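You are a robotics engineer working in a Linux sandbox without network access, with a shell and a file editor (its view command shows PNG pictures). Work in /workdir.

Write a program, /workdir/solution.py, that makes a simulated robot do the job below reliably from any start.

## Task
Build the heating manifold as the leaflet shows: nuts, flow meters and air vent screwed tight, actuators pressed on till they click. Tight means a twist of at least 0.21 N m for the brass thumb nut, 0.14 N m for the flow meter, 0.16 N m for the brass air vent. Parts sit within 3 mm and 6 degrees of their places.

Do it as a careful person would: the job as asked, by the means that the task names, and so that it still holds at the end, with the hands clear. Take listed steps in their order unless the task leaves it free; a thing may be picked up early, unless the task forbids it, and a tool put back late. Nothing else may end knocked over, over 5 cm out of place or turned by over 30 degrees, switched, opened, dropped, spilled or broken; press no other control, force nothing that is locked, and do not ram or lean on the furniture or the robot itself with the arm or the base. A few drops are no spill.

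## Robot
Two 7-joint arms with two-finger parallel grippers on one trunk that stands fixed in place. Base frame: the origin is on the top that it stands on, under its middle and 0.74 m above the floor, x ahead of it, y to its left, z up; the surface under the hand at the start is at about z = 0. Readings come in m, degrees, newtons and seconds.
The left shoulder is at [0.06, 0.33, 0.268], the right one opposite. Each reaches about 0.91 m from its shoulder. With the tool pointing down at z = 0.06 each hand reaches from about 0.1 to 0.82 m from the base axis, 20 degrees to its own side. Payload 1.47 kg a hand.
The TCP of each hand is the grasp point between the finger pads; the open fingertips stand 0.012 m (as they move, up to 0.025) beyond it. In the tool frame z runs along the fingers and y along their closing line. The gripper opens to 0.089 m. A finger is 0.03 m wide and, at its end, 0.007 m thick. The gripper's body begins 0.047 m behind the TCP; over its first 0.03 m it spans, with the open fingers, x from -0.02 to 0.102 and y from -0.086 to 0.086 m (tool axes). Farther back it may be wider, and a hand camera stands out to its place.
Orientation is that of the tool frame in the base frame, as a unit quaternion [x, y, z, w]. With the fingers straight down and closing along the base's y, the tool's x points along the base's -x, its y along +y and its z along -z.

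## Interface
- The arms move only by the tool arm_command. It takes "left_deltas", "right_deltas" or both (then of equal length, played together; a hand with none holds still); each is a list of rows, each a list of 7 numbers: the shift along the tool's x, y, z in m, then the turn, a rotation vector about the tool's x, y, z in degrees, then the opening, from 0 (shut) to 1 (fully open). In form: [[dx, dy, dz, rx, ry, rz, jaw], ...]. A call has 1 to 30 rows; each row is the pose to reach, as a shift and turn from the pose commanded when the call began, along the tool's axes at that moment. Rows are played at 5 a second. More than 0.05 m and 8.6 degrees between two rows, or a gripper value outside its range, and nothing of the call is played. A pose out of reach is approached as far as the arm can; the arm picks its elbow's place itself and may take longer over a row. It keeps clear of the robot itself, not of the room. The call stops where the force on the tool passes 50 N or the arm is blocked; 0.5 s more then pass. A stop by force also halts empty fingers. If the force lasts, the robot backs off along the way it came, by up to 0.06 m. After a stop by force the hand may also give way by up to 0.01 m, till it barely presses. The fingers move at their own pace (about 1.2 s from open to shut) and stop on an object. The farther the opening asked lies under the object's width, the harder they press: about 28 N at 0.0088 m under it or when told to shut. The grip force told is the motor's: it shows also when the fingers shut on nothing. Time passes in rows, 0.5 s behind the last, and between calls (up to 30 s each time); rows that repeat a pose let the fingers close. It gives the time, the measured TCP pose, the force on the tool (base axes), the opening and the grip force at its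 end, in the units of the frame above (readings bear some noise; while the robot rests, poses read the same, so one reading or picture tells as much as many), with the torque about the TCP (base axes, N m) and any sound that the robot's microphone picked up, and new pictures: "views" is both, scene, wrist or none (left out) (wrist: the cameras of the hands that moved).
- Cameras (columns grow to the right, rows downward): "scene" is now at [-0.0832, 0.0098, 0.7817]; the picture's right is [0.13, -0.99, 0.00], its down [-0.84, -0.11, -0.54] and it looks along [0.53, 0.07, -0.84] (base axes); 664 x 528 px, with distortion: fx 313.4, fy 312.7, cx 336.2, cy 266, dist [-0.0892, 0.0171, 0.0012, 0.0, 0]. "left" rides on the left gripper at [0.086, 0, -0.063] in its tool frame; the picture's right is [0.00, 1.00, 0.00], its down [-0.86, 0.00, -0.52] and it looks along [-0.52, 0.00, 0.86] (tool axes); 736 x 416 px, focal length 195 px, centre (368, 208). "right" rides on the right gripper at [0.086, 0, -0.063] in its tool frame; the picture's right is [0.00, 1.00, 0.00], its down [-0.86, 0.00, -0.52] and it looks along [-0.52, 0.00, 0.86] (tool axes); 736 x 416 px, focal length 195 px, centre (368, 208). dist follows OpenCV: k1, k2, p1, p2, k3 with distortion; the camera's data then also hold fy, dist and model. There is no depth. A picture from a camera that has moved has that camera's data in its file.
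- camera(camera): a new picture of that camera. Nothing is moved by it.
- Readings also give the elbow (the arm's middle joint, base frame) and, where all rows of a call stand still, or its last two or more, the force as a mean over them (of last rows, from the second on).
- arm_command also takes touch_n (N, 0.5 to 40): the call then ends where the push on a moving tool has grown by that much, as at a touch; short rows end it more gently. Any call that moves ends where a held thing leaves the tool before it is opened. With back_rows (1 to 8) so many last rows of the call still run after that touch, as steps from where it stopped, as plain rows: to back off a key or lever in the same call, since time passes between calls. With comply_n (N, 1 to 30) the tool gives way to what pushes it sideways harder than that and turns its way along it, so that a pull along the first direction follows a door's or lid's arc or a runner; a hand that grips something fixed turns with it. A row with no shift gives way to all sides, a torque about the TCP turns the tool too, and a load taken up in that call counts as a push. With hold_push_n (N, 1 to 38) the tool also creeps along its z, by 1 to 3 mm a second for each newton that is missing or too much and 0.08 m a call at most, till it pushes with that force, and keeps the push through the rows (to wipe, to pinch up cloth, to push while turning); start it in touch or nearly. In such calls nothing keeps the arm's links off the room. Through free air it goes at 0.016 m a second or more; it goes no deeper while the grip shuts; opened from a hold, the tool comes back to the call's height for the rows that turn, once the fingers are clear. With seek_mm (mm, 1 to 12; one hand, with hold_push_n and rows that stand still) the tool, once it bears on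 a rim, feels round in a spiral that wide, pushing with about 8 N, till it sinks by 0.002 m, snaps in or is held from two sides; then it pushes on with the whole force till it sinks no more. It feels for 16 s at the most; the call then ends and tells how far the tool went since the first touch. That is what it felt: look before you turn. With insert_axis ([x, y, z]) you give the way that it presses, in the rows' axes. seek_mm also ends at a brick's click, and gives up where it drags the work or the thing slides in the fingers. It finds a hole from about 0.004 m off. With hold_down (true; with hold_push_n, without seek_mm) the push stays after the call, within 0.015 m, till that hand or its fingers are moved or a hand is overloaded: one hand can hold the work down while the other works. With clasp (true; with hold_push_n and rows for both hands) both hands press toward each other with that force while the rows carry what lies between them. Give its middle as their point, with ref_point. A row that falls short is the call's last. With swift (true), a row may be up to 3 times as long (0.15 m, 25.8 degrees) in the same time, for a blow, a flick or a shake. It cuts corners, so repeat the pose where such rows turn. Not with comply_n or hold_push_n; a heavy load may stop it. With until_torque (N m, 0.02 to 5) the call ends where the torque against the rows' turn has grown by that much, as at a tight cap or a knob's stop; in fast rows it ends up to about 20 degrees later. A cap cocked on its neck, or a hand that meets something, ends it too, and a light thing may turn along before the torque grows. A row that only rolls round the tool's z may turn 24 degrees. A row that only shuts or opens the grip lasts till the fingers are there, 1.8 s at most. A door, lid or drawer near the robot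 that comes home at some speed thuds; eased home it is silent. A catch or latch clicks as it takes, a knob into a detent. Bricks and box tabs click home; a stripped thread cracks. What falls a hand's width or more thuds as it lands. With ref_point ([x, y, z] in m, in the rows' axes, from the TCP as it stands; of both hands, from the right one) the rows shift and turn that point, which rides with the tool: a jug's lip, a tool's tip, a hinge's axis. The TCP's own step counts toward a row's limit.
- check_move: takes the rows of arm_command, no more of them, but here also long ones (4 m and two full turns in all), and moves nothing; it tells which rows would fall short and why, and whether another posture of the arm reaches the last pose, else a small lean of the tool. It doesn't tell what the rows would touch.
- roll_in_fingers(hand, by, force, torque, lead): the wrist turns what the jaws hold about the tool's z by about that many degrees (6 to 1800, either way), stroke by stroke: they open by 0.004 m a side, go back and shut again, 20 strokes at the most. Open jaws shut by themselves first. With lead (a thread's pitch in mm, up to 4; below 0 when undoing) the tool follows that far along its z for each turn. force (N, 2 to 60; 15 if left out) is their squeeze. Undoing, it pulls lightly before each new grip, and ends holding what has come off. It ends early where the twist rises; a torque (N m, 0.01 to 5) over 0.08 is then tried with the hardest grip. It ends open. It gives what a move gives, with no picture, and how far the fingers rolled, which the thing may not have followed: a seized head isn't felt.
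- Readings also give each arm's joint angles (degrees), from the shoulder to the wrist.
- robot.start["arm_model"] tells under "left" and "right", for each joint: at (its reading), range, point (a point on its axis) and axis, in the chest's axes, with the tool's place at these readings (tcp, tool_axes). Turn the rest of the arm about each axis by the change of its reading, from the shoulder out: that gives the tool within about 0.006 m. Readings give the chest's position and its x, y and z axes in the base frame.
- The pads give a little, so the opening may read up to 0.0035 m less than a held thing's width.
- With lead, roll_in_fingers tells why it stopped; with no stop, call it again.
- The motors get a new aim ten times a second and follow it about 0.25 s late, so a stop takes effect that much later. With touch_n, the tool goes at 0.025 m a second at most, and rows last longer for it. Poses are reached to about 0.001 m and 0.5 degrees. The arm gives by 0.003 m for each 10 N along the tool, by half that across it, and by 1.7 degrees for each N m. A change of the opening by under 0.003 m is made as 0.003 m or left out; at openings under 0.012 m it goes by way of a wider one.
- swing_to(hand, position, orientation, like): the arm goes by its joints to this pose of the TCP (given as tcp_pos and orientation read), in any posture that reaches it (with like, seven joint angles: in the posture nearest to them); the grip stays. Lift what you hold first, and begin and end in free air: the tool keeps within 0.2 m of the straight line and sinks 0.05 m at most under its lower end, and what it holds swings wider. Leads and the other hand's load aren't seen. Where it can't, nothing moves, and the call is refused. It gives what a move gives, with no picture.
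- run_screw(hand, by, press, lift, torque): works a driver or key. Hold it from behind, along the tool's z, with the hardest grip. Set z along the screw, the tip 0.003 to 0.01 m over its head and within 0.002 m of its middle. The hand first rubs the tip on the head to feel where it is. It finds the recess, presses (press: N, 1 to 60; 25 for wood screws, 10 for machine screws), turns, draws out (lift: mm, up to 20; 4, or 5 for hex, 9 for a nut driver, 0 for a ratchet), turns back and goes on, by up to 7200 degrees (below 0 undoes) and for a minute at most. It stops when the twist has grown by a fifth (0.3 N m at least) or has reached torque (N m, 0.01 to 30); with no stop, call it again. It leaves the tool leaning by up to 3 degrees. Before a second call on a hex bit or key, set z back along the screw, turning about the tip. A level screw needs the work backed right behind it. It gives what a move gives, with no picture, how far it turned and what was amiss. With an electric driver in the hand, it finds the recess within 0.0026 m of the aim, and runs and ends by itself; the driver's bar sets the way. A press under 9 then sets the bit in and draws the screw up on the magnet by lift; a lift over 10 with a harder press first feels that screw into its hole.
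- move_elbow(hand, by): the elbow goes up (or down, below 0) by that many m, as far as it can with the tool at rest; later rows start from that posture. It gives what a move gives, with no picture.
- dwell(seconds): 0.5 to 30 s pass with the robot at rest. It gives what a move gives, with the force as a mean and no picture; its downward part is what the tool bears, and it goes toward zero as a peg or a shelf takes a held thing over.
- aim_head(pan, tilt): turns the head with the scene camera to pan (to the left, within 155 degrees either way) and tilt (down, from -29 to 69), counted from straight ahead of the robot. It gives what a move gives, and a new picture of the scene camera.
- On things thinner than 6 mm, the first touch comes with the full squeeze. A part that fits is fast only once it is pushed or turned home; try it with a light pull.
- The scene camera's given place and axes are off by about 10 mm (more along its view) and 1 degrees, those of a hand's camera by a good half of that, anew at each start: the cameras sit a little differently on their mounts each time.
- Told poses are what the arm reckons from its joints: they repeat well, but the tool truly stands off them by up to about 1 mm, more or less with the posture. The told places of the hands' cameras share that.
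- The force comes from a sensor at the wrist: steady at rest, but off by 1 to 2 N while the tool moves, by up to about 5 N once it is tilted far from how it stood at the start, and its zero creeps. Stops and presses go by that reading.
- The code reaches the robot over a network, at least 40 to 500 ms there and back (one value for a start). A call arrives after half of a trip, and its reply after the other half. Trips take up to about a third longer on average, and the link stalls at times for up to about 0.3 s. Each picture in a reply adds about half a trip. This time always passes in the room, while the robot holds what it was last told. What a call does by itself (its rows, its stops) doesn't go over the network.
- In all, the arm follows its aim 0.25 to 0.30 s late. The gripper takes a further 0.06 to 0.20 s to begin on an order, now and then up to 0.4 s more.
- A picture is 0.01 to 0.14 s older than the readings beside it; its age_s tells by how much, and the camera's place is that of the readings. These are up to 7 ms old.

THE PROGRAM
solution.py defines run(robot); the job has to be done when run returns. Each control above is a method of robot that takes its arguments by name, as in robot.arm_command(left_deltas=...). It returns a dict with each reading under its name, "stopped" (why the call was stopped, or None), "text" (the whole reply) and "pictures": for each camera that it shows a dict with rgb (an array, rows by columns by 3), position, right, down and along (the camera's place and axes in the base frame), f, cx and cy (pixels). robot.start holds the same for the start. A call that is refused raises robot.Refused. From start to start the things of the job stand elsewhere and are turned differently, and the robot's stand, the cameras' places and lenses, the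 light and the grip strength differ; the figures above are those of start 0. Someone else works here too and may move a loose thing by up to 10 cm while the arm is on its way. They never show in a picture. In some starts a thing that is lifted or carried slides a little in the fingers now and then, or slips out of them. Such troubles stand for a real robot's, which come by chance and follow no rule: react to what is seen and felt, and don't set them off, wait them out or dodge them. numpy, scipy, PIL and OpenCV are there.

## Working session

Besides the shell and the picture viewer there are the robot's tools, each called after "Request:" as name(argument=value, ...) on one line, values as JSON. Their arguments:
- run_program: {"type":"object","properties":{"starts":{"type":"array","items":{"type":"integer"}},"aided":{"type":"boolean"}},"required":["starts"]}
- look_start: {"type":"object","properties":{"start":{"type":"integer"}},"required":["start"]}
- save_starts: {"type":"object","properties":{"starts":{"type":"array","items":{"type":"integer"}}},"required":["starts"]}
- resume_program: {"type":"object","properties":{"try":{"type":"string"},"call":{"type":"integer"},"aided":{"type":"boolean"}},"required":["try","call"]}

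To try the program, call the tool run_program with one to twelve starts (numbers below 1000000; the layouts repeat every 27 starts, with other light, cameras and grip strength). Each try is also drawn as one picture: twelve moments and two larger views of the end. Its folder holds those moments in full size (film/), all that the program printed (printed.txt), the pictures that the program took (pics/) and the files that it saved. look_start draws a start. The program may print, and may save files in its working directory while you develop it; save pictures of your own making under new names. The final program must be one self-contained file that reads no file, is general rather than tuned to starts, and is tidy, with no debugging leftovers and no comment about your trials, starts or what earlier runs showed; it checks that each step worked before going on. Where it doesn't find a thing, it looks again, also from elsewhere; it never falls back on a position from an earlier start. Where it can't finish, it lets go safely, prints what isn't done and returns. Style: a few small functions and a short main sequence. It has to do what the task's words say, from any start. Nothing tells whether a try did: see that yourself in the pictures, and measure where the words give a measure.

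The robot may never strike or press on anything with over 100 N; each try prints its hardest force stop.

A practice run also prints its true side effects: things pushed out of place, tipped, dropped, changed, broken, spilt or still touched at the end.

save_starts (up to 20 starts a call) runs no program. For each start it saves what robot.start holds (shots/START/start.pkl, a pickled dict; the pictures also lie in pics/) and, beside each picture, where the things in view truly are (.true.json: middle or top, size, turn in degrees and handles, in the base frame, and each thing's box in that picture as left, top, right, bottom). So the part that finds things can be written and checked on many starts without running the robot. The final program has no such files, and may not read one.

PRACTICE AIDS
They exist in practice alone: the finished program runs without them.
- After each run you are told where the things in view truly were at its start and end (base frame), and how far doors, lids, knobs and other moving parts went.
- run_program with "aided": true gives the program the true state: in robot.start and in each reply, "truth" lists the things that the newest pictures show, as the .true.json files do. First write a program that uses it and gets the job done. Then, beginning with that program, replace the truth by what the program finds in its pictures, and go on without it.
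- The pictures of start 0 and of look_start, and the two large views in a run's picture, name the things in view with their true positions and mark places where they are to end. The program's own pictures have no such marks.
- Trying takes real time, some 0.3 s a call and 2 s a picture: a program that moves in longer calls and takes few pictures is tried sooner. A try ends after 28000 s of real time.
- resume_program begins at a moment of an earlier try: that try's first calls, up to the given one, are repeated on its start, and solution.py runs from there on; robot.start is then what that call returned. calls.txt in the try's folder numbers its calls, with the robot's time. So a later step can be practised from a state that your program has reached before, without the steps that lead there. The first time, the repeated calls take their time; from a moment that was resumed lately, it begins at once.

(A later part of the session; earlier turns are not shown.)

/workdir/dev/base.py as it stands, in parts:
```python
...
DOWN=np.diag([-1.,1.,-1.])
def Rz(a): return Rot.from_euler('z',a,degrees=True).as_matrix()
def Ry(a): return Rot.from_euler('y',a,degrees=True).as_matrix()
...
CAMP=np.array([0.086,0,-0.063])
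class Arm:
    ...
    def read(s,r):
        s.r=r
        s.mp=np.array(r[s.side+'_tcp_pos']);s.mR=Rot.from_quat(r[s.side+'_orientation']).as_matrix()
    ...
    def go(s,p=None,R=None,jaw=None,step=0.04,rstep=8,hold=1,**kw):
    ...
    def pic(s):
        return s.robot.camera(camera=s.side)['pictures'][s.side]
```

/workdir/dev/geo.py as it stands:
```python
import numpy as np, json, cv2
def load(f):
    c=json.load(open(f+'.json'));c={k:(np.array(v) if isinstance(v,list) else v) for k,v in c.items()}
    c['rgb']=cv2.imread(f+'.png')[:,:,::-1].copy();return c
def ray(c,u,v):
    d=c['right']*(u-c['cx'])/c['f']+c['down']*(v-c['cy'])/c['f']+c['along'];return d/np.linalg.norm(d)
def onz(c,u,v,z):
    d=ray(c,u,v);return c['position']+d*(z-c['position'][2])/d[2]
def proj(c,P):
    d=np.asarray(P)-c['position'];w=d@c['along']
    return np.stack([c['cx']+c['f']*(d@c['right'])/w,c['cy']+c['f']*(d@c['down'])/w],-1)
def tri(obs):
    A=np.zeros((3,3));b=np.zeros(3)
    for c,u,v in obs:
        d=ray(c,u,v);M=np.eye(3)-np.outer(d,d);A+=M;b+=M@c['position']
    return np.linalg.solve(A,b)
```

View /tmp/lay0.png

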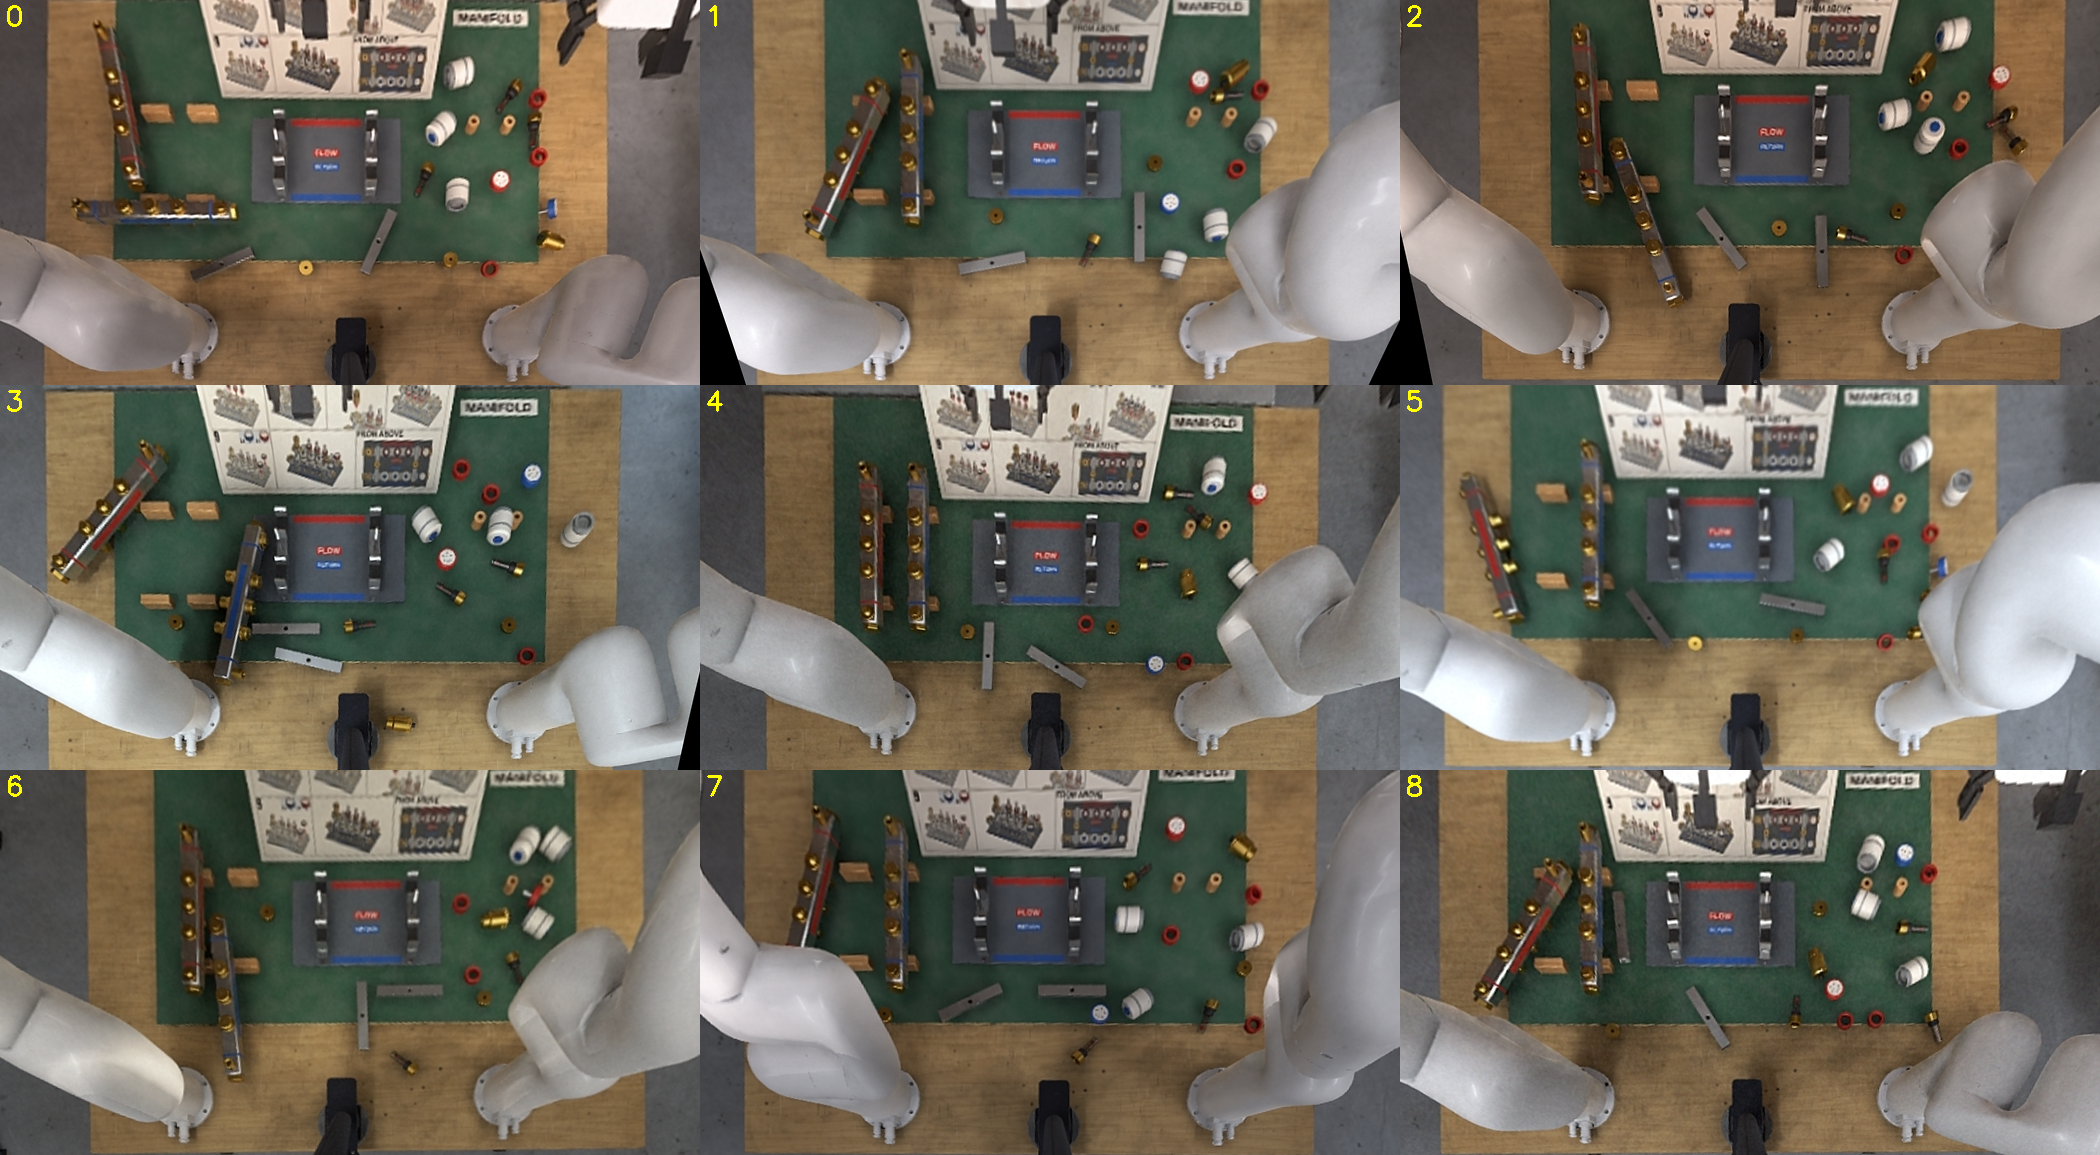

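View /tmp/lay1.png

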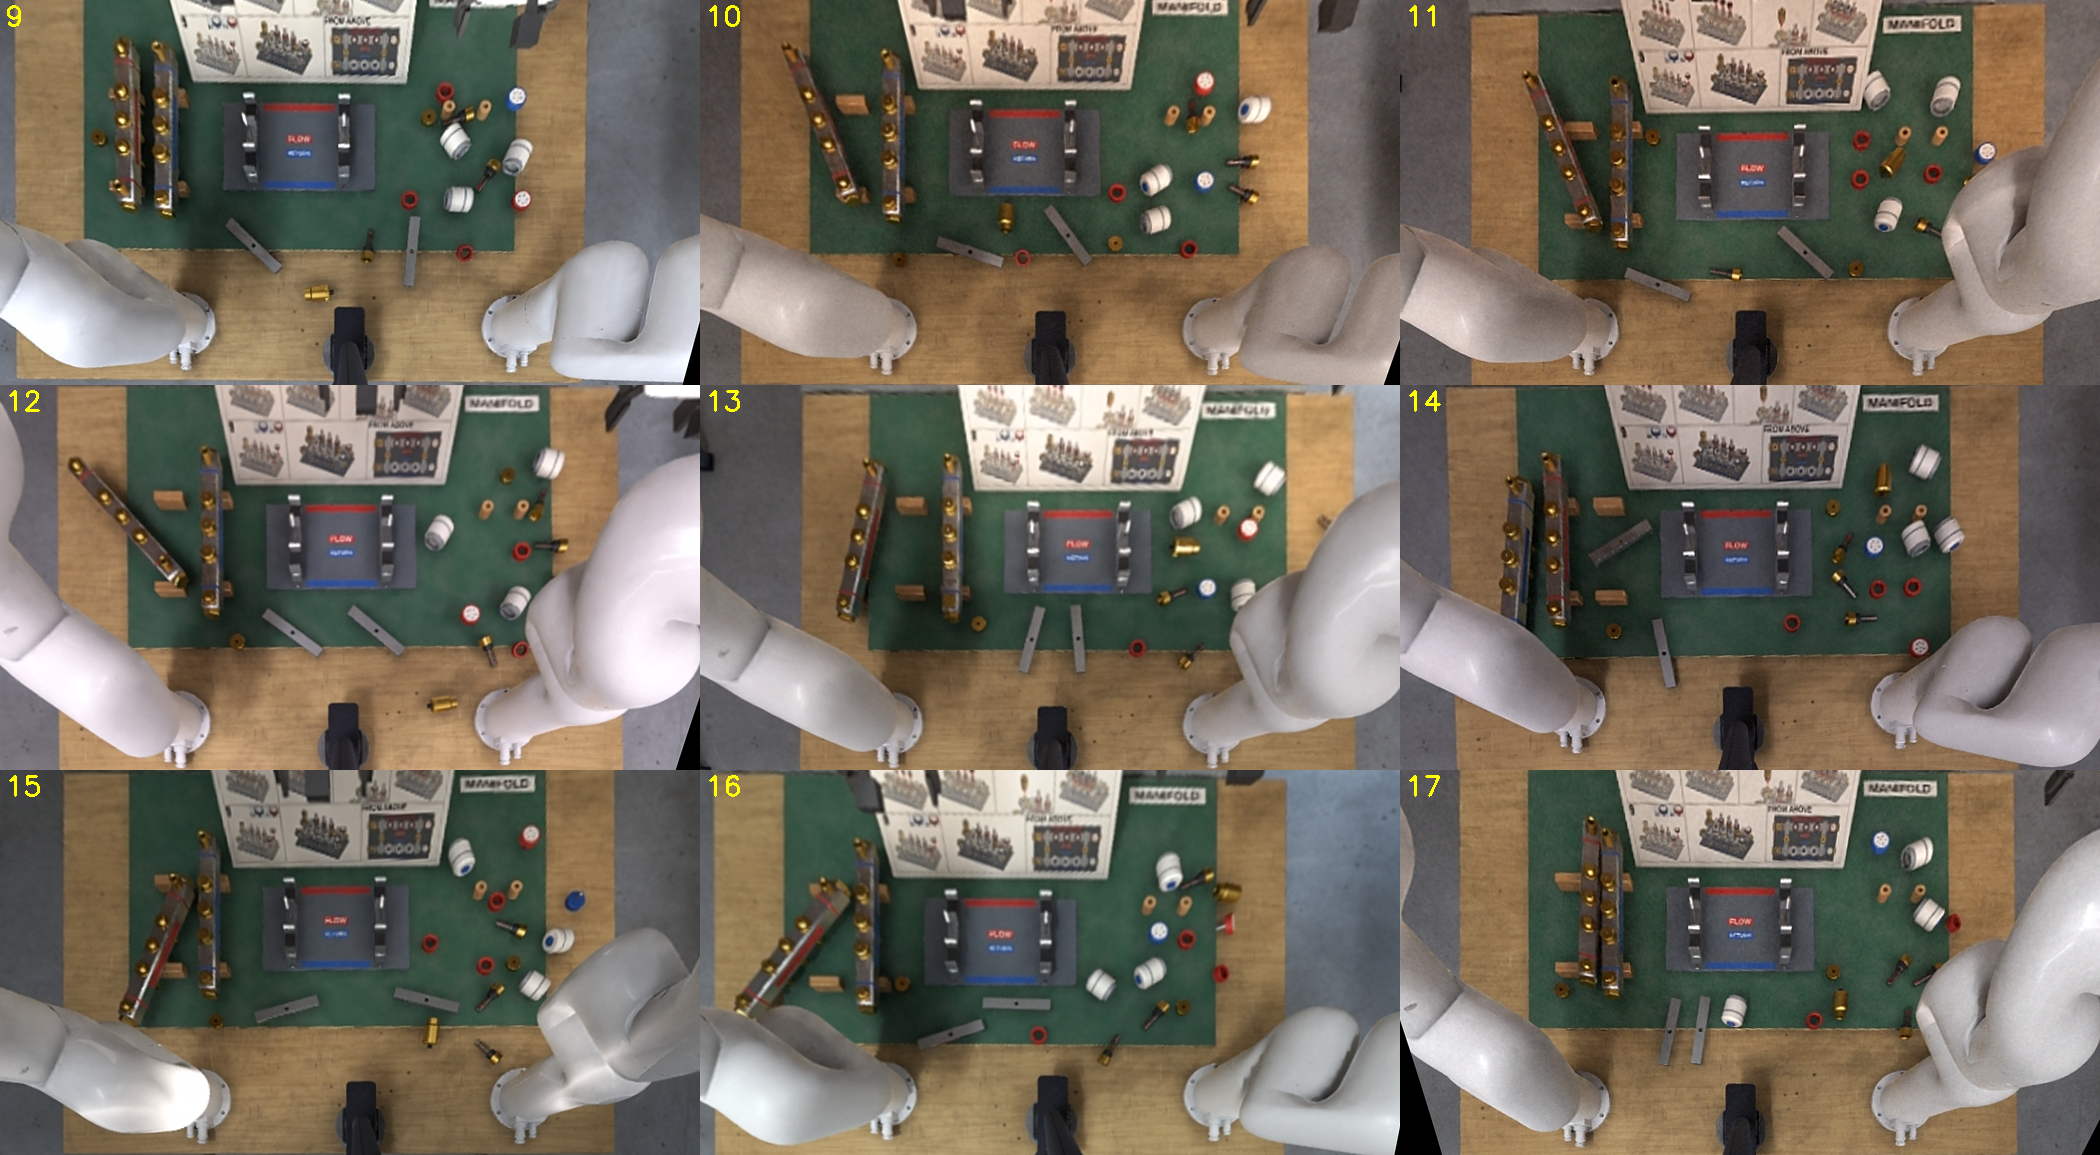

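View /tmp/lay2.png

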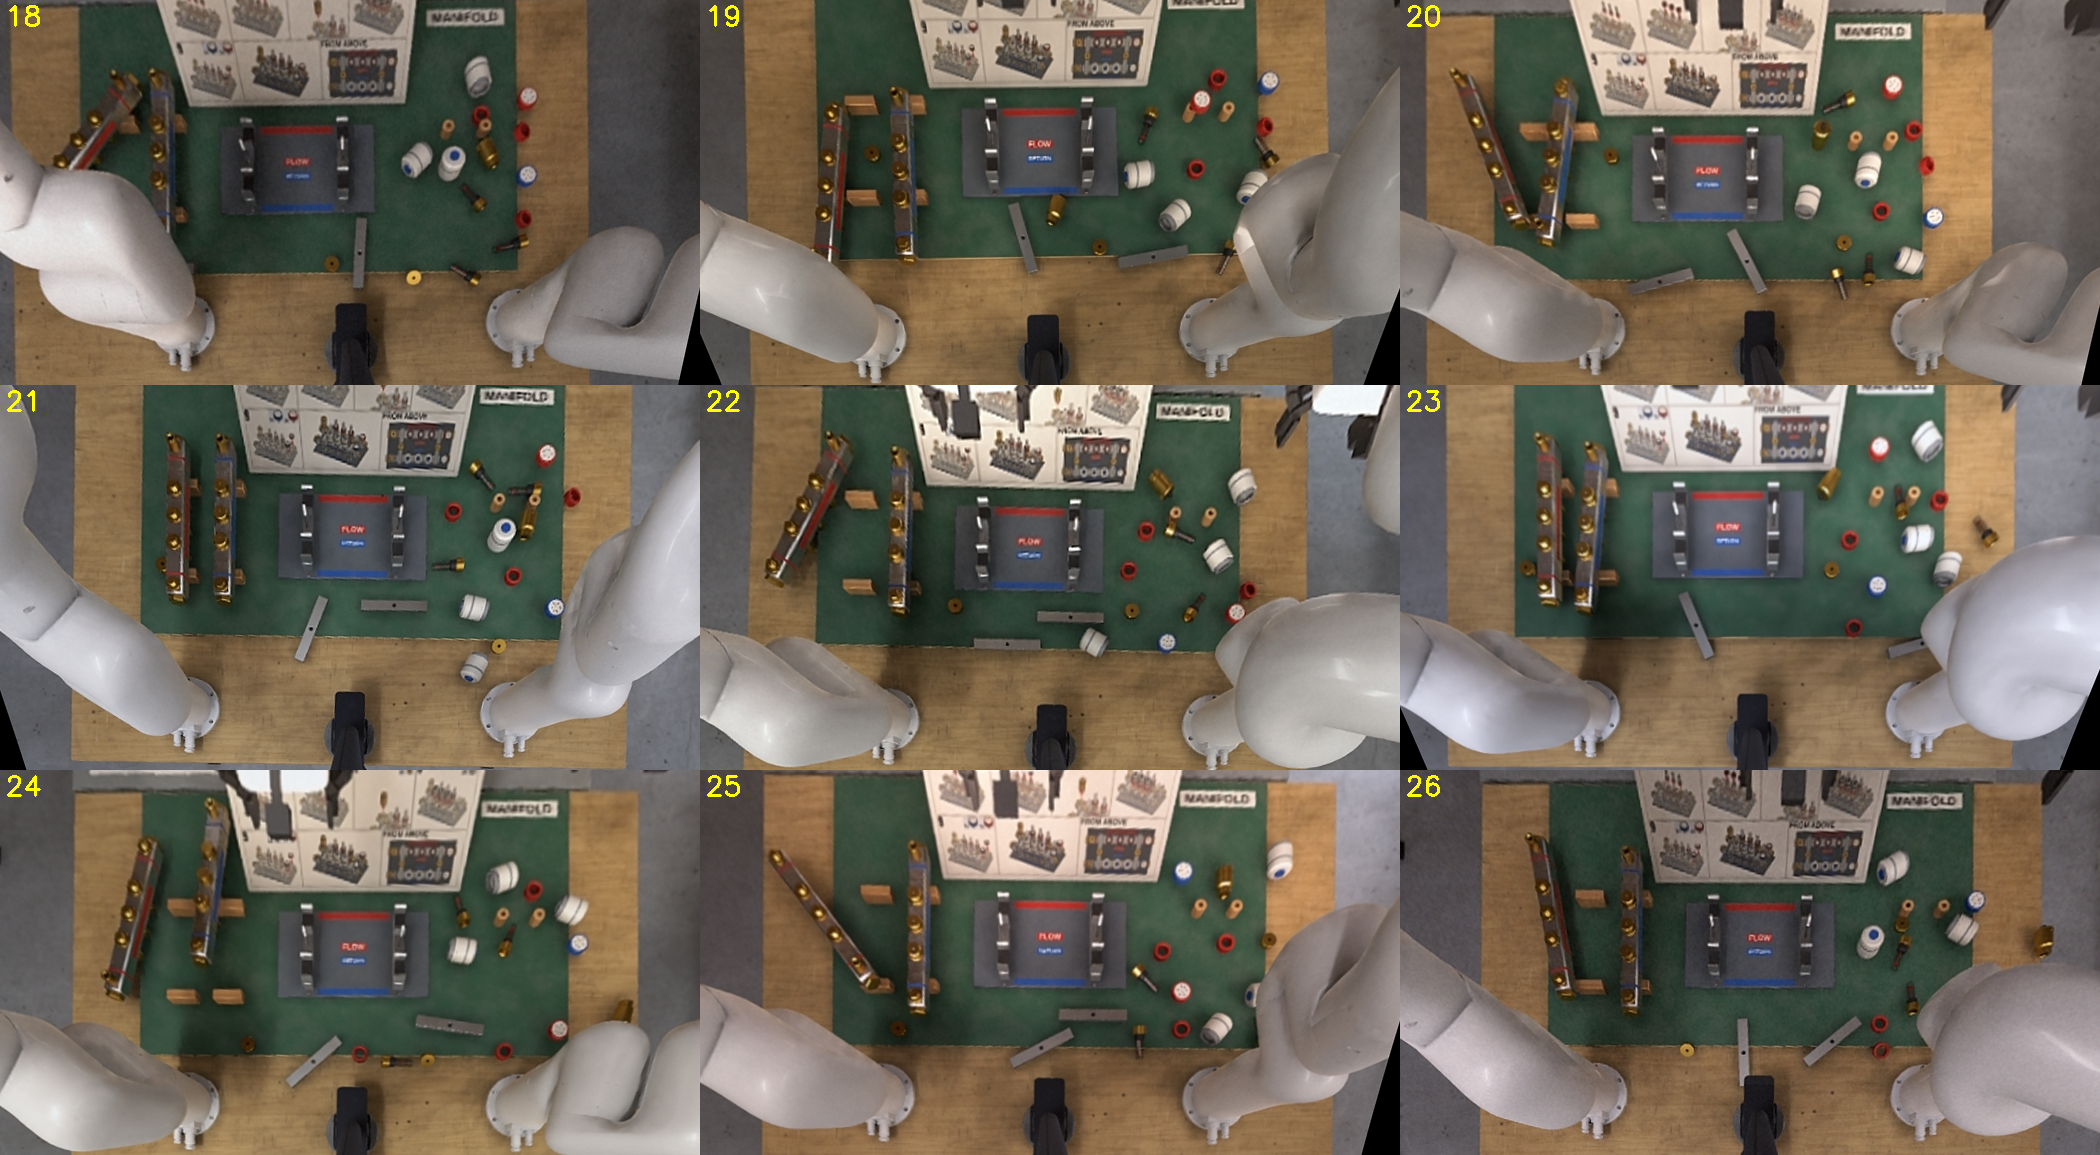

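```bash
cd /workdir; cat > /tmp/a.py <<'E'
import json,glob,collections
def tr(s):
    seen={}
    for c in ('scene','left','right'):
        d=json.load(open(f'shots/{s}/pics/000_{c}.true.json'))
        for t in d['things']:
            seen[(t['name'],tuple(t['centre']))]=t
    return seen
by=collections.defaultdict(list)
for s in range(27):
    for k,t in tr(s).items(): by[t['name']].append((s,t))
for n,l in by.items():
    print(n,len(l),collections.Counter(t['tilt']//5*5 for s,t in l).most_common())
    xs=[t['centre'] for s,t in l]
    print('   x',min(c[0] for c in xs),max(c[0] for c in xs),'y',min(c[1] for c in xs),max(c[1] for c in xs),'z',min(c[2] for c in xs),max(c[2] for c in xs))
    if 'bar' in n or 'thermo' in n or 'collar' in n or 'nut' in n:
        print('   ',[(s,t['tilt'],t['centre']) for s,t in l if t['tilt']>(3 if 'bar' in n else 22)])
for a,b in ((0,27),(1,28),(0,54)):
    A,B=tr(a),tr(b);print(a,b,sorted(A)[:3],sorted(B)[:3])
E
python3 /tmp/a.py
```

```text
red flow bar 27 [(0, 25), (95, 1), (15, 1)]
   x 0.318 0.485 y 0.285 0.506 z 0.022 0.051
    [(5, 96, [0.385, 0.506, 0.022]), (11, 4, [0.384, 0.354, 0.05]), (17, 18, [0.434, 0.289, 0.048]), (26, 4, [0.387, 0.398, 0.048])]
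blue return bar 27 [(0, 25), (80, 1), (5, 1)]
   x 0.232 0.468 y 0.181 0.414 z 0.03 0.051
    [(3, 82, [0.259, 0.222, 0.03]), (24, 5, [0.468, 0.273, 0.05])]
clamp strap 54 [(0, 44), (5, 9), (10, 1)]
   x 0.143 0.4 y -0.333 0.368 z 0.01 0.017
red lock collar 78 [(0, 60), (25, 7), (15, 4), (20, 4), (30, 2), (35, 1)]
   x 0.149 0.543 y -0.478 0.054 z 0.007 0.016
    [(5, 26, [0.201, -0.287, 0.013]), (9, 33, [0.203, -0.229, 0.014]), (10, 27, [0.201, 0.054, 0.013]), (12, 37, [0.332, -0.434, 0.014]), (12, 25, [0.2, -0.358, 0.012]), (16, 28, [0.3, -0.337, 0.013]), (17, 29, [0.423, -0.436, 0.013]), (18, 26, [0.426, -0.337, 0.013]), (18, 25, [0.257, -0.339, 0.012]), (19, 23, [0.454, -0.44, 0.012]), (20, 32, [0.383, -0.335, 0.013]), (26, 24, [0.149, -0.245, 0.012]), (26, 23, [0.167, -0.439, 0.012])]
red thermometer 26 [(0, 24), (90, 1), (50, 1)]
   x 0.162 0.573 y -0.474 -0.173 z 0.012 0.027
    [(6, 90, [0.453, -0.375, 0.027]), (16, 53, [0.395, -0.344, 0.012])]
blue thermometer 27 [(0, 24), (50, 2), (180, 1)]
   x 0.151 0.569 y -0.457 -0.088 z 0.012 0.025
    [(0, 53, [0.313, -0.394, 0.012]), (5, 54, [0.351, -0.394, 0.012]), (15, 180, [0.464, -0.439, 0.016])]
brass thumb nut 53 [(0, 45), (15, 4), (45, 3), (35, 1)]
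   x 0.149 0.548 y -0.428 0.492 z 0.009 0.016
    [(5, 46, [0.201, 0.101, 0.012]), (18, 39, [0.149, -0.124, 0.011]), (24, 48, [0.151, -0.148, 0.012]), (26, 46, [0.151, 0.144, 0.012])]
flow meter 81 [(95, 60), (105, 6), (85, 5), (100, 4), (80, 3), (90, 3)]
   x 0.128 0.531 y -0.565 0.052 z 0.011 0.02
brass air vent 27 [(90, 23), (105, 2), (70, 1), (0, 1)]
   x 0.035 0.556 y -0.566 0.085 z 0.016 0.037
white actuator 32 [(90, 29), (70, 1), (65, 1), (0, 1)]
   x 0.19 0.55 y -0.432 0.013 z 0.025 0.035
0 27 [('blue return bar', (0.286, 0.373, 0.047)), ('blue thermometer', (0.313, -0.394, 0.012)), ('brass air vent', (0.248, -0.394, 0.02))] [('blue return bar', (0.286, 0.373, 0.047)), ('blue thermometer', (0.313, -0.394, 0.012)), ('brass air vent', (0.248, -0.394, 0.02))]
1 28 [('blue return bar', (0.408, 0.245, 0.051)), ('blue thermometer', (0.303, -0.239, 0.025)), ('brass air vent', (0.556, -0.366, 0.024))] [('blue return bar', (0.408, 0.245, 0.051)), ('blue thermometer', (0.303, -0.239, 0.025)), ('brass air vent', (0.556, -0.366, 0.024))]
0 54 [('blue return bar', (0.286, 0.373, 0.047)), ('blue thermometer', (0.313, -0.394, 0.012)), ('brass air vent', (0.248, -0.394, 0.02))] [('blue return bar', (0.286, 0.373, 0.047)), ('blue thermometer', (0.313, -0.394, 0.012)), ('brass thumb nut', (0.195, 0.089, 0.009))]
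```

View /tmp/012_left.png

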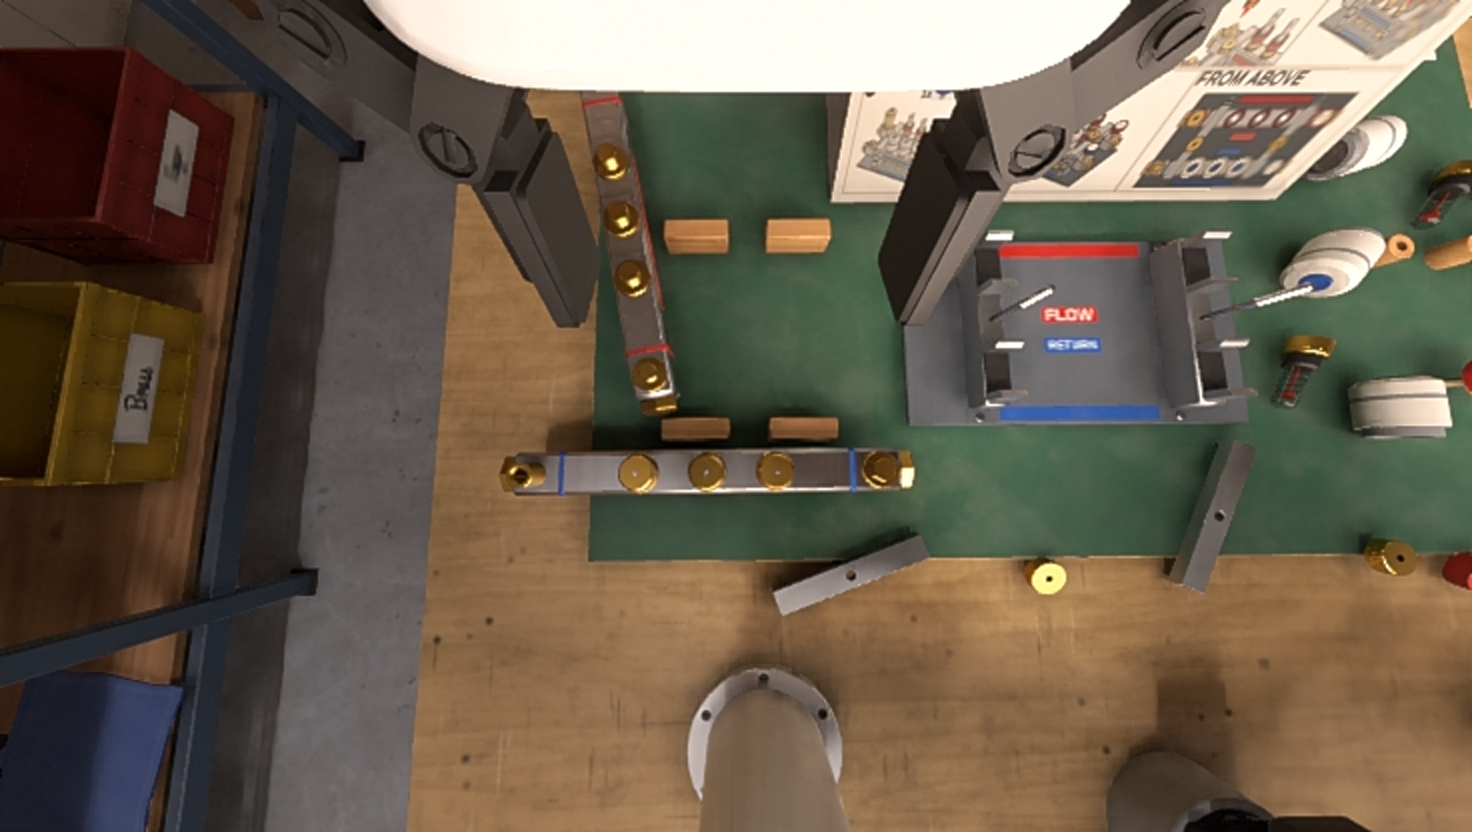

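```bash
cd /workdir
cat >> dev/base.py <<'E'

class Kin:
    def __init__(s,start,side):
        m=start['arm_model'][side];s.at=np.array(m['at']);s.rng=np.array(m['range'])
        s.pt=np.array(m['point'])+start['chest position'];s.ax=np.array(m['axis']);s.ax/=np.linalg.norm(s.ax,axis=1)[:,None]
        s.tcp=np.array(m['tcp'])+start['chest position'];s.R=Rot.from_matrix(np.array(m['tool_axes']).T).as_matrix()
    def fk(s,q):
        R=np.eye(3);t=np.zeros(3);P=[];A=[]
        Ms=Rot.from_rotvec(s.ax*np.radians(np.array(q)-s.at)[:,None]).as_matrix()
        for p,a,M in zip(s.pt,s.ax,Ms):
            P.append(R@p+t);A.append(R@a)
            t=t+R@(p-M@p);R=R@M
        return R@s.tcp+t,R@s.R,np.array(P),np.array(A)
    def ik(s,p,R,q0,pull=None):
        q=np.array(q0,float)
        for i in range(60):
            x,Q,P,A=s.fk(q)
            e=np.r_[p-x,0.2*Rot.from_matrix(R@Q.T).as_rotvec()]
            J=np.vstack([np.cross(A,x-P).T,0.2*A.T])
            Ji=J.T@np.linalg.inv(J@J.T+1e-4*np.eye(6))
            d=Ji@e
            if i<40:
                g=np.zeros(7);g[2]=-np.radians(q[2])*0.5
                d+=g-Ji@J@g
            d*=min(1,0.4/np.abs(d).max())
            q=np.clip(q+np.degrees(d),s.rng[:,0]+3,s.rng[:,1]-3)
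        return q,np.linalg.norm(e)
def quat(R): return [float(x) for x in Rot.from_matrix(R).as_quat()]
def swing(A,p,R):
    k=Kin(A.robot.start,A.side);best=None
    sg=-1 if A.side=='left' else 1
    w=np.array(p)-R[:,2]*0.25
    az=np.degrees(np.arctan2(w[1]+sg*0.33,w[0]-0.06))
    for j7 in (-120,0,120):
        q,e=k.ik(np.array(p),R,[sg*az,0,0,110,0,75,j7])
        sc=e*1e4+abs(q[2])+abs(q[4])*0.3+abs(q[6]-A.r[A.side+'_joint angles'][6])*0.01
        if best is None or sc<best[0]: best=(sc,q,e)
    r=A.robot.swing_to(hand=A.side,position=[float(x) for x in p],orientation=quat(R),like=[float(x) for x in best[1]])
    A.read(r);A.p=np.array(p,float);A.R=R
    print('swing',np.round(best[1]),round(best[2],4),r[A.side+'_joint angles'],r['stopped'],np.round(A.mp-p,4))
    return r
CAMR=np.array([[0,1,0],[-0.856,0,-0.517],[-0.517,0,0.856]]).T
def look(target,head,tilt,dist):
    """tool pose whose camera stands dist from target; head 0: camera on -x side; tilt: of the tool (camera-high <0)"""
    R=Rz(head)@Ry(tilt)@DOWN
    d=R@(CAMR@np.array([0,-0.3,1]));d/=np.linalg.norm(d)
    return np.array(target)-d*dist-R@CAMP,R
E
cat > solution.py <<'E'
import sys; sys.path.insert(0,'/workdir/dev')
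from base import *
def run(robot):
    t0=time.time()
    L=Arm(robot,'left');R=Arm(robot,'right');log=[]
    def shot(A,tag):
        c=A.pic();c['p']=A.mp;c['R']=A.mR;c['side']=A.side;c['tag']=tag;c['q']=A.r[A.side+'_joint angles'];c['w']=A.r[A.side+'_grip_width'];log.append(c)
    def view(A,tag,target,head,tilt,dist):
        p,Q=look(target,head,tilt,dist)
        up=np.array([0,0,max(0,0.2-p[2])])
        try:
            if A.p[2]<0.2: A.go([A.p[0],A.p[1],0.2],hold=0)
            swing(A,p+up,Q)
        except robot.Refused as e:
            print('refused',tag,e);return
        A.go(p,Q,hold=2);shot(A,tag)
    B=[0.40,0.05,0.02]
    for h,t,d in ((10,0,.25),(60,0,.25),(-60,0,.25),(100,15,.25),(-100,15,.25),(10,20,.24),(180,10,.25),(10,-25,.25)):
        view(L,'base',B,h,t,d)
    view(L,'basel',[0.40,0.14,0.05],-90,-35,.17)
    view(L,'basel',[0.40,0.14,0.05],10,-35,.2)
    for y in (0.26,0.37,0.48):
        view(L,'blue',[0.286,y,0.07],10,15,.16)
        view(L,'blue',[0.286,y,0.05],180,-35,.19)
    for x in (0.38,0.485,0.59):
        y=0.441+(x-0.485)*0.194
        view(L,'red',[x,y,0.07],-79,15,.16)
        view(L,'red',[x,y,0.05],-79,-40,.17)
    view(L,'blueend',[0.286,0.53,0.05],-90,-40,.17)
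    view(L,'strap',[0.199,0.256,0.02],-90,15,.2)
    view(L,'park',[0.35,0.5,0.02],10,0,.35)
    for h,t,d in ((-10,0,.25),(60,0,.25),(-60,0,.25),(100,15,.25),(140,15,.25),(-10,20,.24),(-10,-25,.25)):
        view(R,'base',B,h,t,d)
    for n,T in (('strap',[0.245,-0.055,0.014]),('nut',[0.209,-0.198,0.016]),('meter',[0.365,-0.143,0.02]),('act',[0.334,-0.208,0.03]),('thermo',[0.358,-0.29,0.025]),('vent',[0.248,-0.394,0.02]),('collar',[0.417,-0.375,0.016]),('blueth',[0.313,-0.394,0.012])):
        view(R,n,T,90,10,.16)
        view(R,n,T,180,-20,.16)
        view(R,n,T,-90,-25,.16)
    pickle.dump(log,open('log.pkl','wb'));print('real',time.time()-t0)
E
```

```text
(no output)
```

Request:
run_program(starts=[0], aided=true)

```text
start 0: the program ran to its end; ended at 390 s after 222 calls; force stops 0; side effects: none; picture: runs/006_start0/film.png
truly, at the start (base frame, m): red flow bar middle [0.485, 0.441, 0.047], turned 11.0 degrees; blue return bar middle [0.286, 0.373, 0.047], turned 90.0 degrees; clamp strap middle [0.199, 0.256, 0.012], turned -159.0 degrees; clamp strap middle [0.245, -0.055, 0.014], turned 65.0 degrees; red lock collar middle [0.194, -0.279, 0.011], turned -122.0 degrees; red lock collar middle [0.417, -0.375, 0.016], turned 8.0 degrees; red lock collar middle [0.534, -0.372, 0.016], turned -156.0 degrees; red thermometer middle [0.358, -0.29, 0.025], turned -60.0 degrees; blue thermometer middle [0.313, -0.394, 0.012], turned 174.0 degrees; brass thumb nut middle [0.195, 0.089, 0.009], turned -163.0 degrees; brass thumb nut middle [0.209, -0.198, 0.016], turned -128.0 degrees; flow meter middle [0.531, -0.31, 0.02], turned -157.0 degrees; flow meter middle [0.365, -0.143, 0.02], turned -143.0 degrees; flow meter middle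 [0.464, -0.362, 0.02], turned 99.0 degrees; brass air vent middle [0.248, -0.394, 0.02], turned -60.0 degrees; white actuator middle [0.334, -0.208, 0.03], turned 87.0 degrees
truly, at the end (base frame, m): red flow bar middle [0.485, 0.441, 0.047], turned 11.0 degrees; blue return bar middle [0.286, 0.373, 0.047], turned 90.0 degrees; clamp strap middle [0.199, 0.256, 0.012], turned -159.0 degrees; clamp strap middle [0.245, -0.055, 0.014], turned 65.0 degrees; red lock collar middle [0.194, -0.279, 0.011], turned -122.0 degrees; red lock collar middle [0.417, -0.375, 0.016], turned 8.0 degrees; red lock collar middle [0.534, -0.372, 0.016], turned -156.0 degrees; red thermometer middle [0.358, -0.29, 0.025], turned -60.0 degrees; blue thermometer middle [0.313, -0.394, 0.012], turned 174.0 degrees; brass thumb nut middle [0.195, 0.089, 0.009], turned -163.0 degrees; brass thumb nut middle [0.209, -0.198, 0.016], turned -128.0 degrees; flow meter middle [0.531, -0.31, 0.02], turned -157.0 degrees; flow meter middle [0.365, -0.143, 0.02], turned -143.0 degrees; flow meter middle [0.464, -0.362, 0.02], turned 99.0 degrees; brass air vent middle [0.248, -0.394, 0.02], turned -60.0 degrees; white actuator middle [0.334, -0.208, 0.03], turned 87.0 degrees
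-0.0001 -0.0003  0.0005]
swing [ 31. -43.   0. 156.  10.  84.  28.] 0.0 [31.7, -42.8, -0.6, 156.1, 10.0, 84.0, 28.7] None [-0.      0.0001 -0.0001]
swing [ 57. -37.  -0. 153. -13.  85. -29.] 0.0 [54.9, -37.3, 1.9, 153.4, -12.5, 84.9, -30.4] None [0.0004 0.0003 0.0001]
swing [ 43.  -7.  -0. 129.  -8.  66. 137.] 0.0 [38.1, -7.3, 4.9, 128.8, -7.4, 65.6, 136.3] None [ 0.0004  0.0004 -0.0002]
swing [ 27.  -7.  -0. 128.   9.  77.  23.] 0.0 [27.9, -7.2, -1.1, 128.1, 8.8, 77.1, 23.5] None [ 0.0005 -0.0003 -0.0001]
swing [ 43.  -7.  -0. 129. -19.  76. -40.] 0.0 [35.7, -6.8, 6.7, 129.0, -18.1, 75.9, -40.5] None [ 0.0002  0.0003 -0.0002]
swing [ 39. -21.   0. 141.  -9.  66. 133.] 0.0 [38.5, -20.7, 0.4, 141.5, -8.6, 65.6, 132.8] None [ 0.     -0.0001 -0.0003]
swing [ 20. -18.  -0. 138.   7.  79.  17.] 0.0 [19.3, -17.7, 0.2, 138.0, 6.9, 78.7, 17.2] None [-0.0001 -0.0004  0.0002]
swing [ 38. -20.  -0. 142. -20.  75. -44.] 0.0 [38.0, -20.0, 0.2, 141.8, -20.2, 75.2, -43.9] None [-0.0003 -0.0003  0.0003]
swing [ 25. -26.   0. 146. -10.  64. 120.] 0.0 [24.1, -25.9, 0.7, 146.0, -9.8, 64.2, 119.4] None [-0.0003 -0.0002  0.0004]
swing [  6. -17.  -0. 137.   2.  80.   5.] 0.0 [6.4, -16.6, -0.2, 136.9, 2.2, 79.6, 5.6] None [ 0.0001 -0.0001 -0.0001]
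swing [ 24. -25.  -0. 147. -24.  71. -56.] 0.0 [22.7, -24.7, 0.8, 146.6, -24.1, 70.5, -56.0] None [-0.0001 -0.0006 -0.0002]
swing [ 11. -62.  -0. 166. -10.  79. 103.] 0.0 [10.2, -62.1, 0.7, 165.7, -9.3, 78.5, 102.7] None [-0.     -0.0005  0.0001]
swing [-14. -40.  -0. 154.  -5.  85. -13.] 0.0 [-13.4, -40.0, -0.3, 154.1, -5.0, 85.4, -12.4] None [-0.0002  0.0004 -0.0002]
swing [  9. -62.   0. 168. -25.  79. -75.] 0.0 [10.0, -61.7, -0.3, 167.9, -25.4, 79.7, -74.4] None [ 0.0002  0.0002 -0.0004]
swing [  8. -19.  -0. 141. -11.  60. 104.] 0.0 [6.6, -19.0, 1.6, 141.0, -11.1, 59.7, 103.9] None [0.0006 0.     0.0004]
swing [ -6.  -5.   0. 126.  -2.  79.  -5.] 0.0 [-1.1, -5.1, -4.8, 125.6, -2.5, 79.6, -4.8] None [-0.0002  0.     -0.0004]
swing [  6. -18.  -0. 142. -28.  62. -69.] 0.0 [8.0, -17.8, -1.7, 141.8, -28.7, 62.1, -68.9] None [0.0005 0.0002 0.0001]
swing [  8. -43.  -0. 158. -11.  67. 102.] 0.0 [5.9, -43.7, 1.6, 158.0, -9.4, 67.1, 100.8] None [-0.0001 -0.0001  0.0002]
swing [-11. -25.  -0. 144.  -4.  81. -10.] 0.0 [-10.7, -25.2, -0.5, 144.2, -4.0, 80.6, -9.8] None [-0.0003  0.0003 -0.0004]
swing [  5. -42.   0. 159. -27.  68. -73.] 0.0 [6.6, -42.6, -0.9, 159.5, -27.7, 68.3, -72.5] None [-0.0002  0.0003  0.    ]
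real 396.65813088417053
```

```bash
cd /workdir; grep -v ^swing runs/006_start0/printed.txt | cut -c1-250; cat > dev/ba.py <<'E'
import sys,pickle;sys.path.insert(0,'/workdir/dev')
from base import *
from geo import *
from scipy.optimize import least_squares
def told_mount(c):
    Rc=np.array([c['right'],c['down'],c['along']]).T
    return c['R'].T@(c['position']-c['p']),c['R'].T@Rc
def corrected(c,x):
    Rc=Rot.from_matrix(np.array([c['right'],c['down'],c['along']]).T).as_matrix()
    d=dict(c);d['position']=c['position']+c['R']@x[:3];Rn=Rc@Rot.from_rotvec(x[3:6]).as_matrix()
    d['right'],d['down'],d['along']=Rn.T
    if len(x)>6: d['cx']=c['cx']+x[7];d['cy']=c['cy']+x[8];d['f']=c['f']+x[6]
    else: d['cx']=c['cx']-0.5;d['cy']=c['cy']-0.5
    return d
def matches(cs):
    sift=cv2.SIFT_create(contrastThreshold=0.01);F=[]
    for c in cs:
        g=cv2.cvtColor(c['rgb'],cv2.COLOR_RGB2GRAY);m=np.full(g.shape,255,np.uint8);m[330:]=0;m[240:,430:]=0;m[240:,:305]=0
        k,d=sift.detectAndCompute(g,m);F.append((np.array([q.pt for q in k])-0.25,d))
    M=[]
    for i in range(len(cs)):
        for j in range(i):
            mm=cv2.BFMatcher().knnMatch(F[i][1],F[j][1],k=2)
            mm=[a for a,b in mm if a.distance<0.7*b.distance]
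            if not mm: continue
            a=F[i][0][[m.queryIdx for m in mm]];b=F[j][0][[m.trainIdx for m in mm]]
            e,P=epi(cs[i],cs[j],a,b);ok=(abs(e)<12)&(P[:,2]>-0.05)&(P[:,2]<0.25)&(abs(P[:,1])<0.7)&(abs(P[:,0]-0.4)<0.4)
            if ok.sum()>5: M.append((i,j,a[ok],b[ok]))
    return M
def rays(c,a):
    d=np.outer((a[:,0]-c['cx'])/c['f'],c['right'])+np.outer((a[:,1]-c['cy'])/c['f'],c['down'])+c['along'];return d/np.linalg.norm(d,axis=1)[:,None]
def epi(c1,c2,a,b):
    d1,d2=rays(c1,a),rays(c2,b);n=np.cross(d1,d2);nn=np.linalg.norm(n,axis=1)+1e-9;t=c2['position']-c1['position']
    s=np.sum(np.cross(t,d2)*n,1)/nn**2;P=c1['position']+d1*s[:,None]
    return (n@t)/nn/np.maximum(abs(s),0.1)*195,P
if __name__=='__main__':
    log=pickle.load(open(sys.argv[1],'rb'));out={}
    for side in ('left','right'):
        cs=[c for c in log if c['side']==side];print(told_mount(cs[0]))
        M=matches(cs);print(side,len(M),sum(len(m[2]) for m in M))
        def res(x):
            cc=[corrected(c,x) for c in cs]
            return np.concatenate([epi(cc[i],cc[j],a,b)[0] for i,j,a,b in M])
        for n in (9,6):
            r=least_squares(res,np.zeros(n),loss='cauchy',f_scale=0.5,x_scale=[1e-3]*3+[5e-3]*3+[1]*(n-6))
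            print(np.round(r.x[:3]*1000,2),np.round(np.degrees(r.x[3:6]),2),r.x[6:],np.median(abs(r.fun)))
        out[side]=r.x
        cc=[corrected(c,r.x) for c in cs];P=np.vstack([epi(cc[i],cc[j],a,b)[1] for i,j,a,b in M])
        h,e=np.histogram(P[:,2]*1000,np.arange(-5.5,20));print(list(zip(e+.5,h)).__repr__().replace('np.float64','').replace('np.int64',''))
    pickle.dump([corrected(c,out[c['side']]) for c in log],open(sys.argv[1][:-4]+'_cal.pkl','wb'))
E
time python3 dev/ba.py runs/006_start0/log.pkl
```

```text
real 396.65813088417053
(array([ 0.0862905 ,  0.00067086, -0.0629    ]), array([[-1.18315761e-03, -8.55852793e-01, -5.17150636e-01],
       [ 9.99938218e-01, -1.20250304e-03, -4.68579661e-04],
       [-2.00000000e-04, -5.17200000e-01,  8.55900000e-01]]))
left 87 2727
[ 7.19  2.04 -5.49] [ 0.02 -0.44  0.35] [-0.76305523 -0.80361335 -1.1965284 ] 0.2449660860103759
[ 7.53  2.32 -6.52] [-0.12 -0.42  0.36] [] 0.25622573866363485
[((-5.0), (12)), ((-4.0), (24)), ((-3.0), (77)), ((-2.0), (197)), ((-1.0), (132)), ((0.0), (56)), ((1.0), (18)), ((2.0), (9)), ((3.0), (15)), ((4.0), (8)), ((5.0), (16)), ((6.0), (9)), ((7.0), (12)), ((8.0), (15)), ((9.0), (13)), ((10.0), (14)), ((11.0), (11)), ((12.0), (14)), ((13.0), (19)), ((14.0), (20)), ((15.0), (122)), ((16.0), (181)), ((17.0), (50)), ((18.0), (19)), ((19.0), (13))]
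(array([ 0.08584966,  0.00017572, -0.06308466]), array([[-1.47580792e-03, -8.55069701e-01, -5.18465817e-01],
       [ 1.00005108e+00, -7.52523353e-04, -1.62220411e-03],
       [ 1.09232036e-03, -5.18453065e-01,  8.55107207e-01]]))
right 102 2872
[ 5.44 -0.58 -8.19] [-0.6   0.84  0.14] [ 0.5910167  -0.32095109 -0.70485244] 0.25233773797819525
[ 4.61 -0.81 -7.96] [-0.51  0.83  0.14] [] 0.277389384455488
[((-5.0), (6)), ((-4.0), (14)), ((-3.0), (15)), ((-2.0), (45)), ((-1.0), (201)), ((0.0), (219)), ((1.0), (79)), ((2.0), (34)), ((3.0), (25)), ((4.0), (12)), ((5.0), (14)), ((6.0), (27)), ((7.0), (27)), ((8.0), (47)), ((9.0), (41)), ((10.0), (49)), ((11.0), (39)), ((12.0), (36)), ((13.0), (27)), ((14.0), (27)), ((15.0), (51)), ((16.0), (95)), ((17.0), (204)), ((18.0), (104)), ((19.0), (35))]
real	0m21.596s
user	0m35.983s
sys	0m1.064s
```

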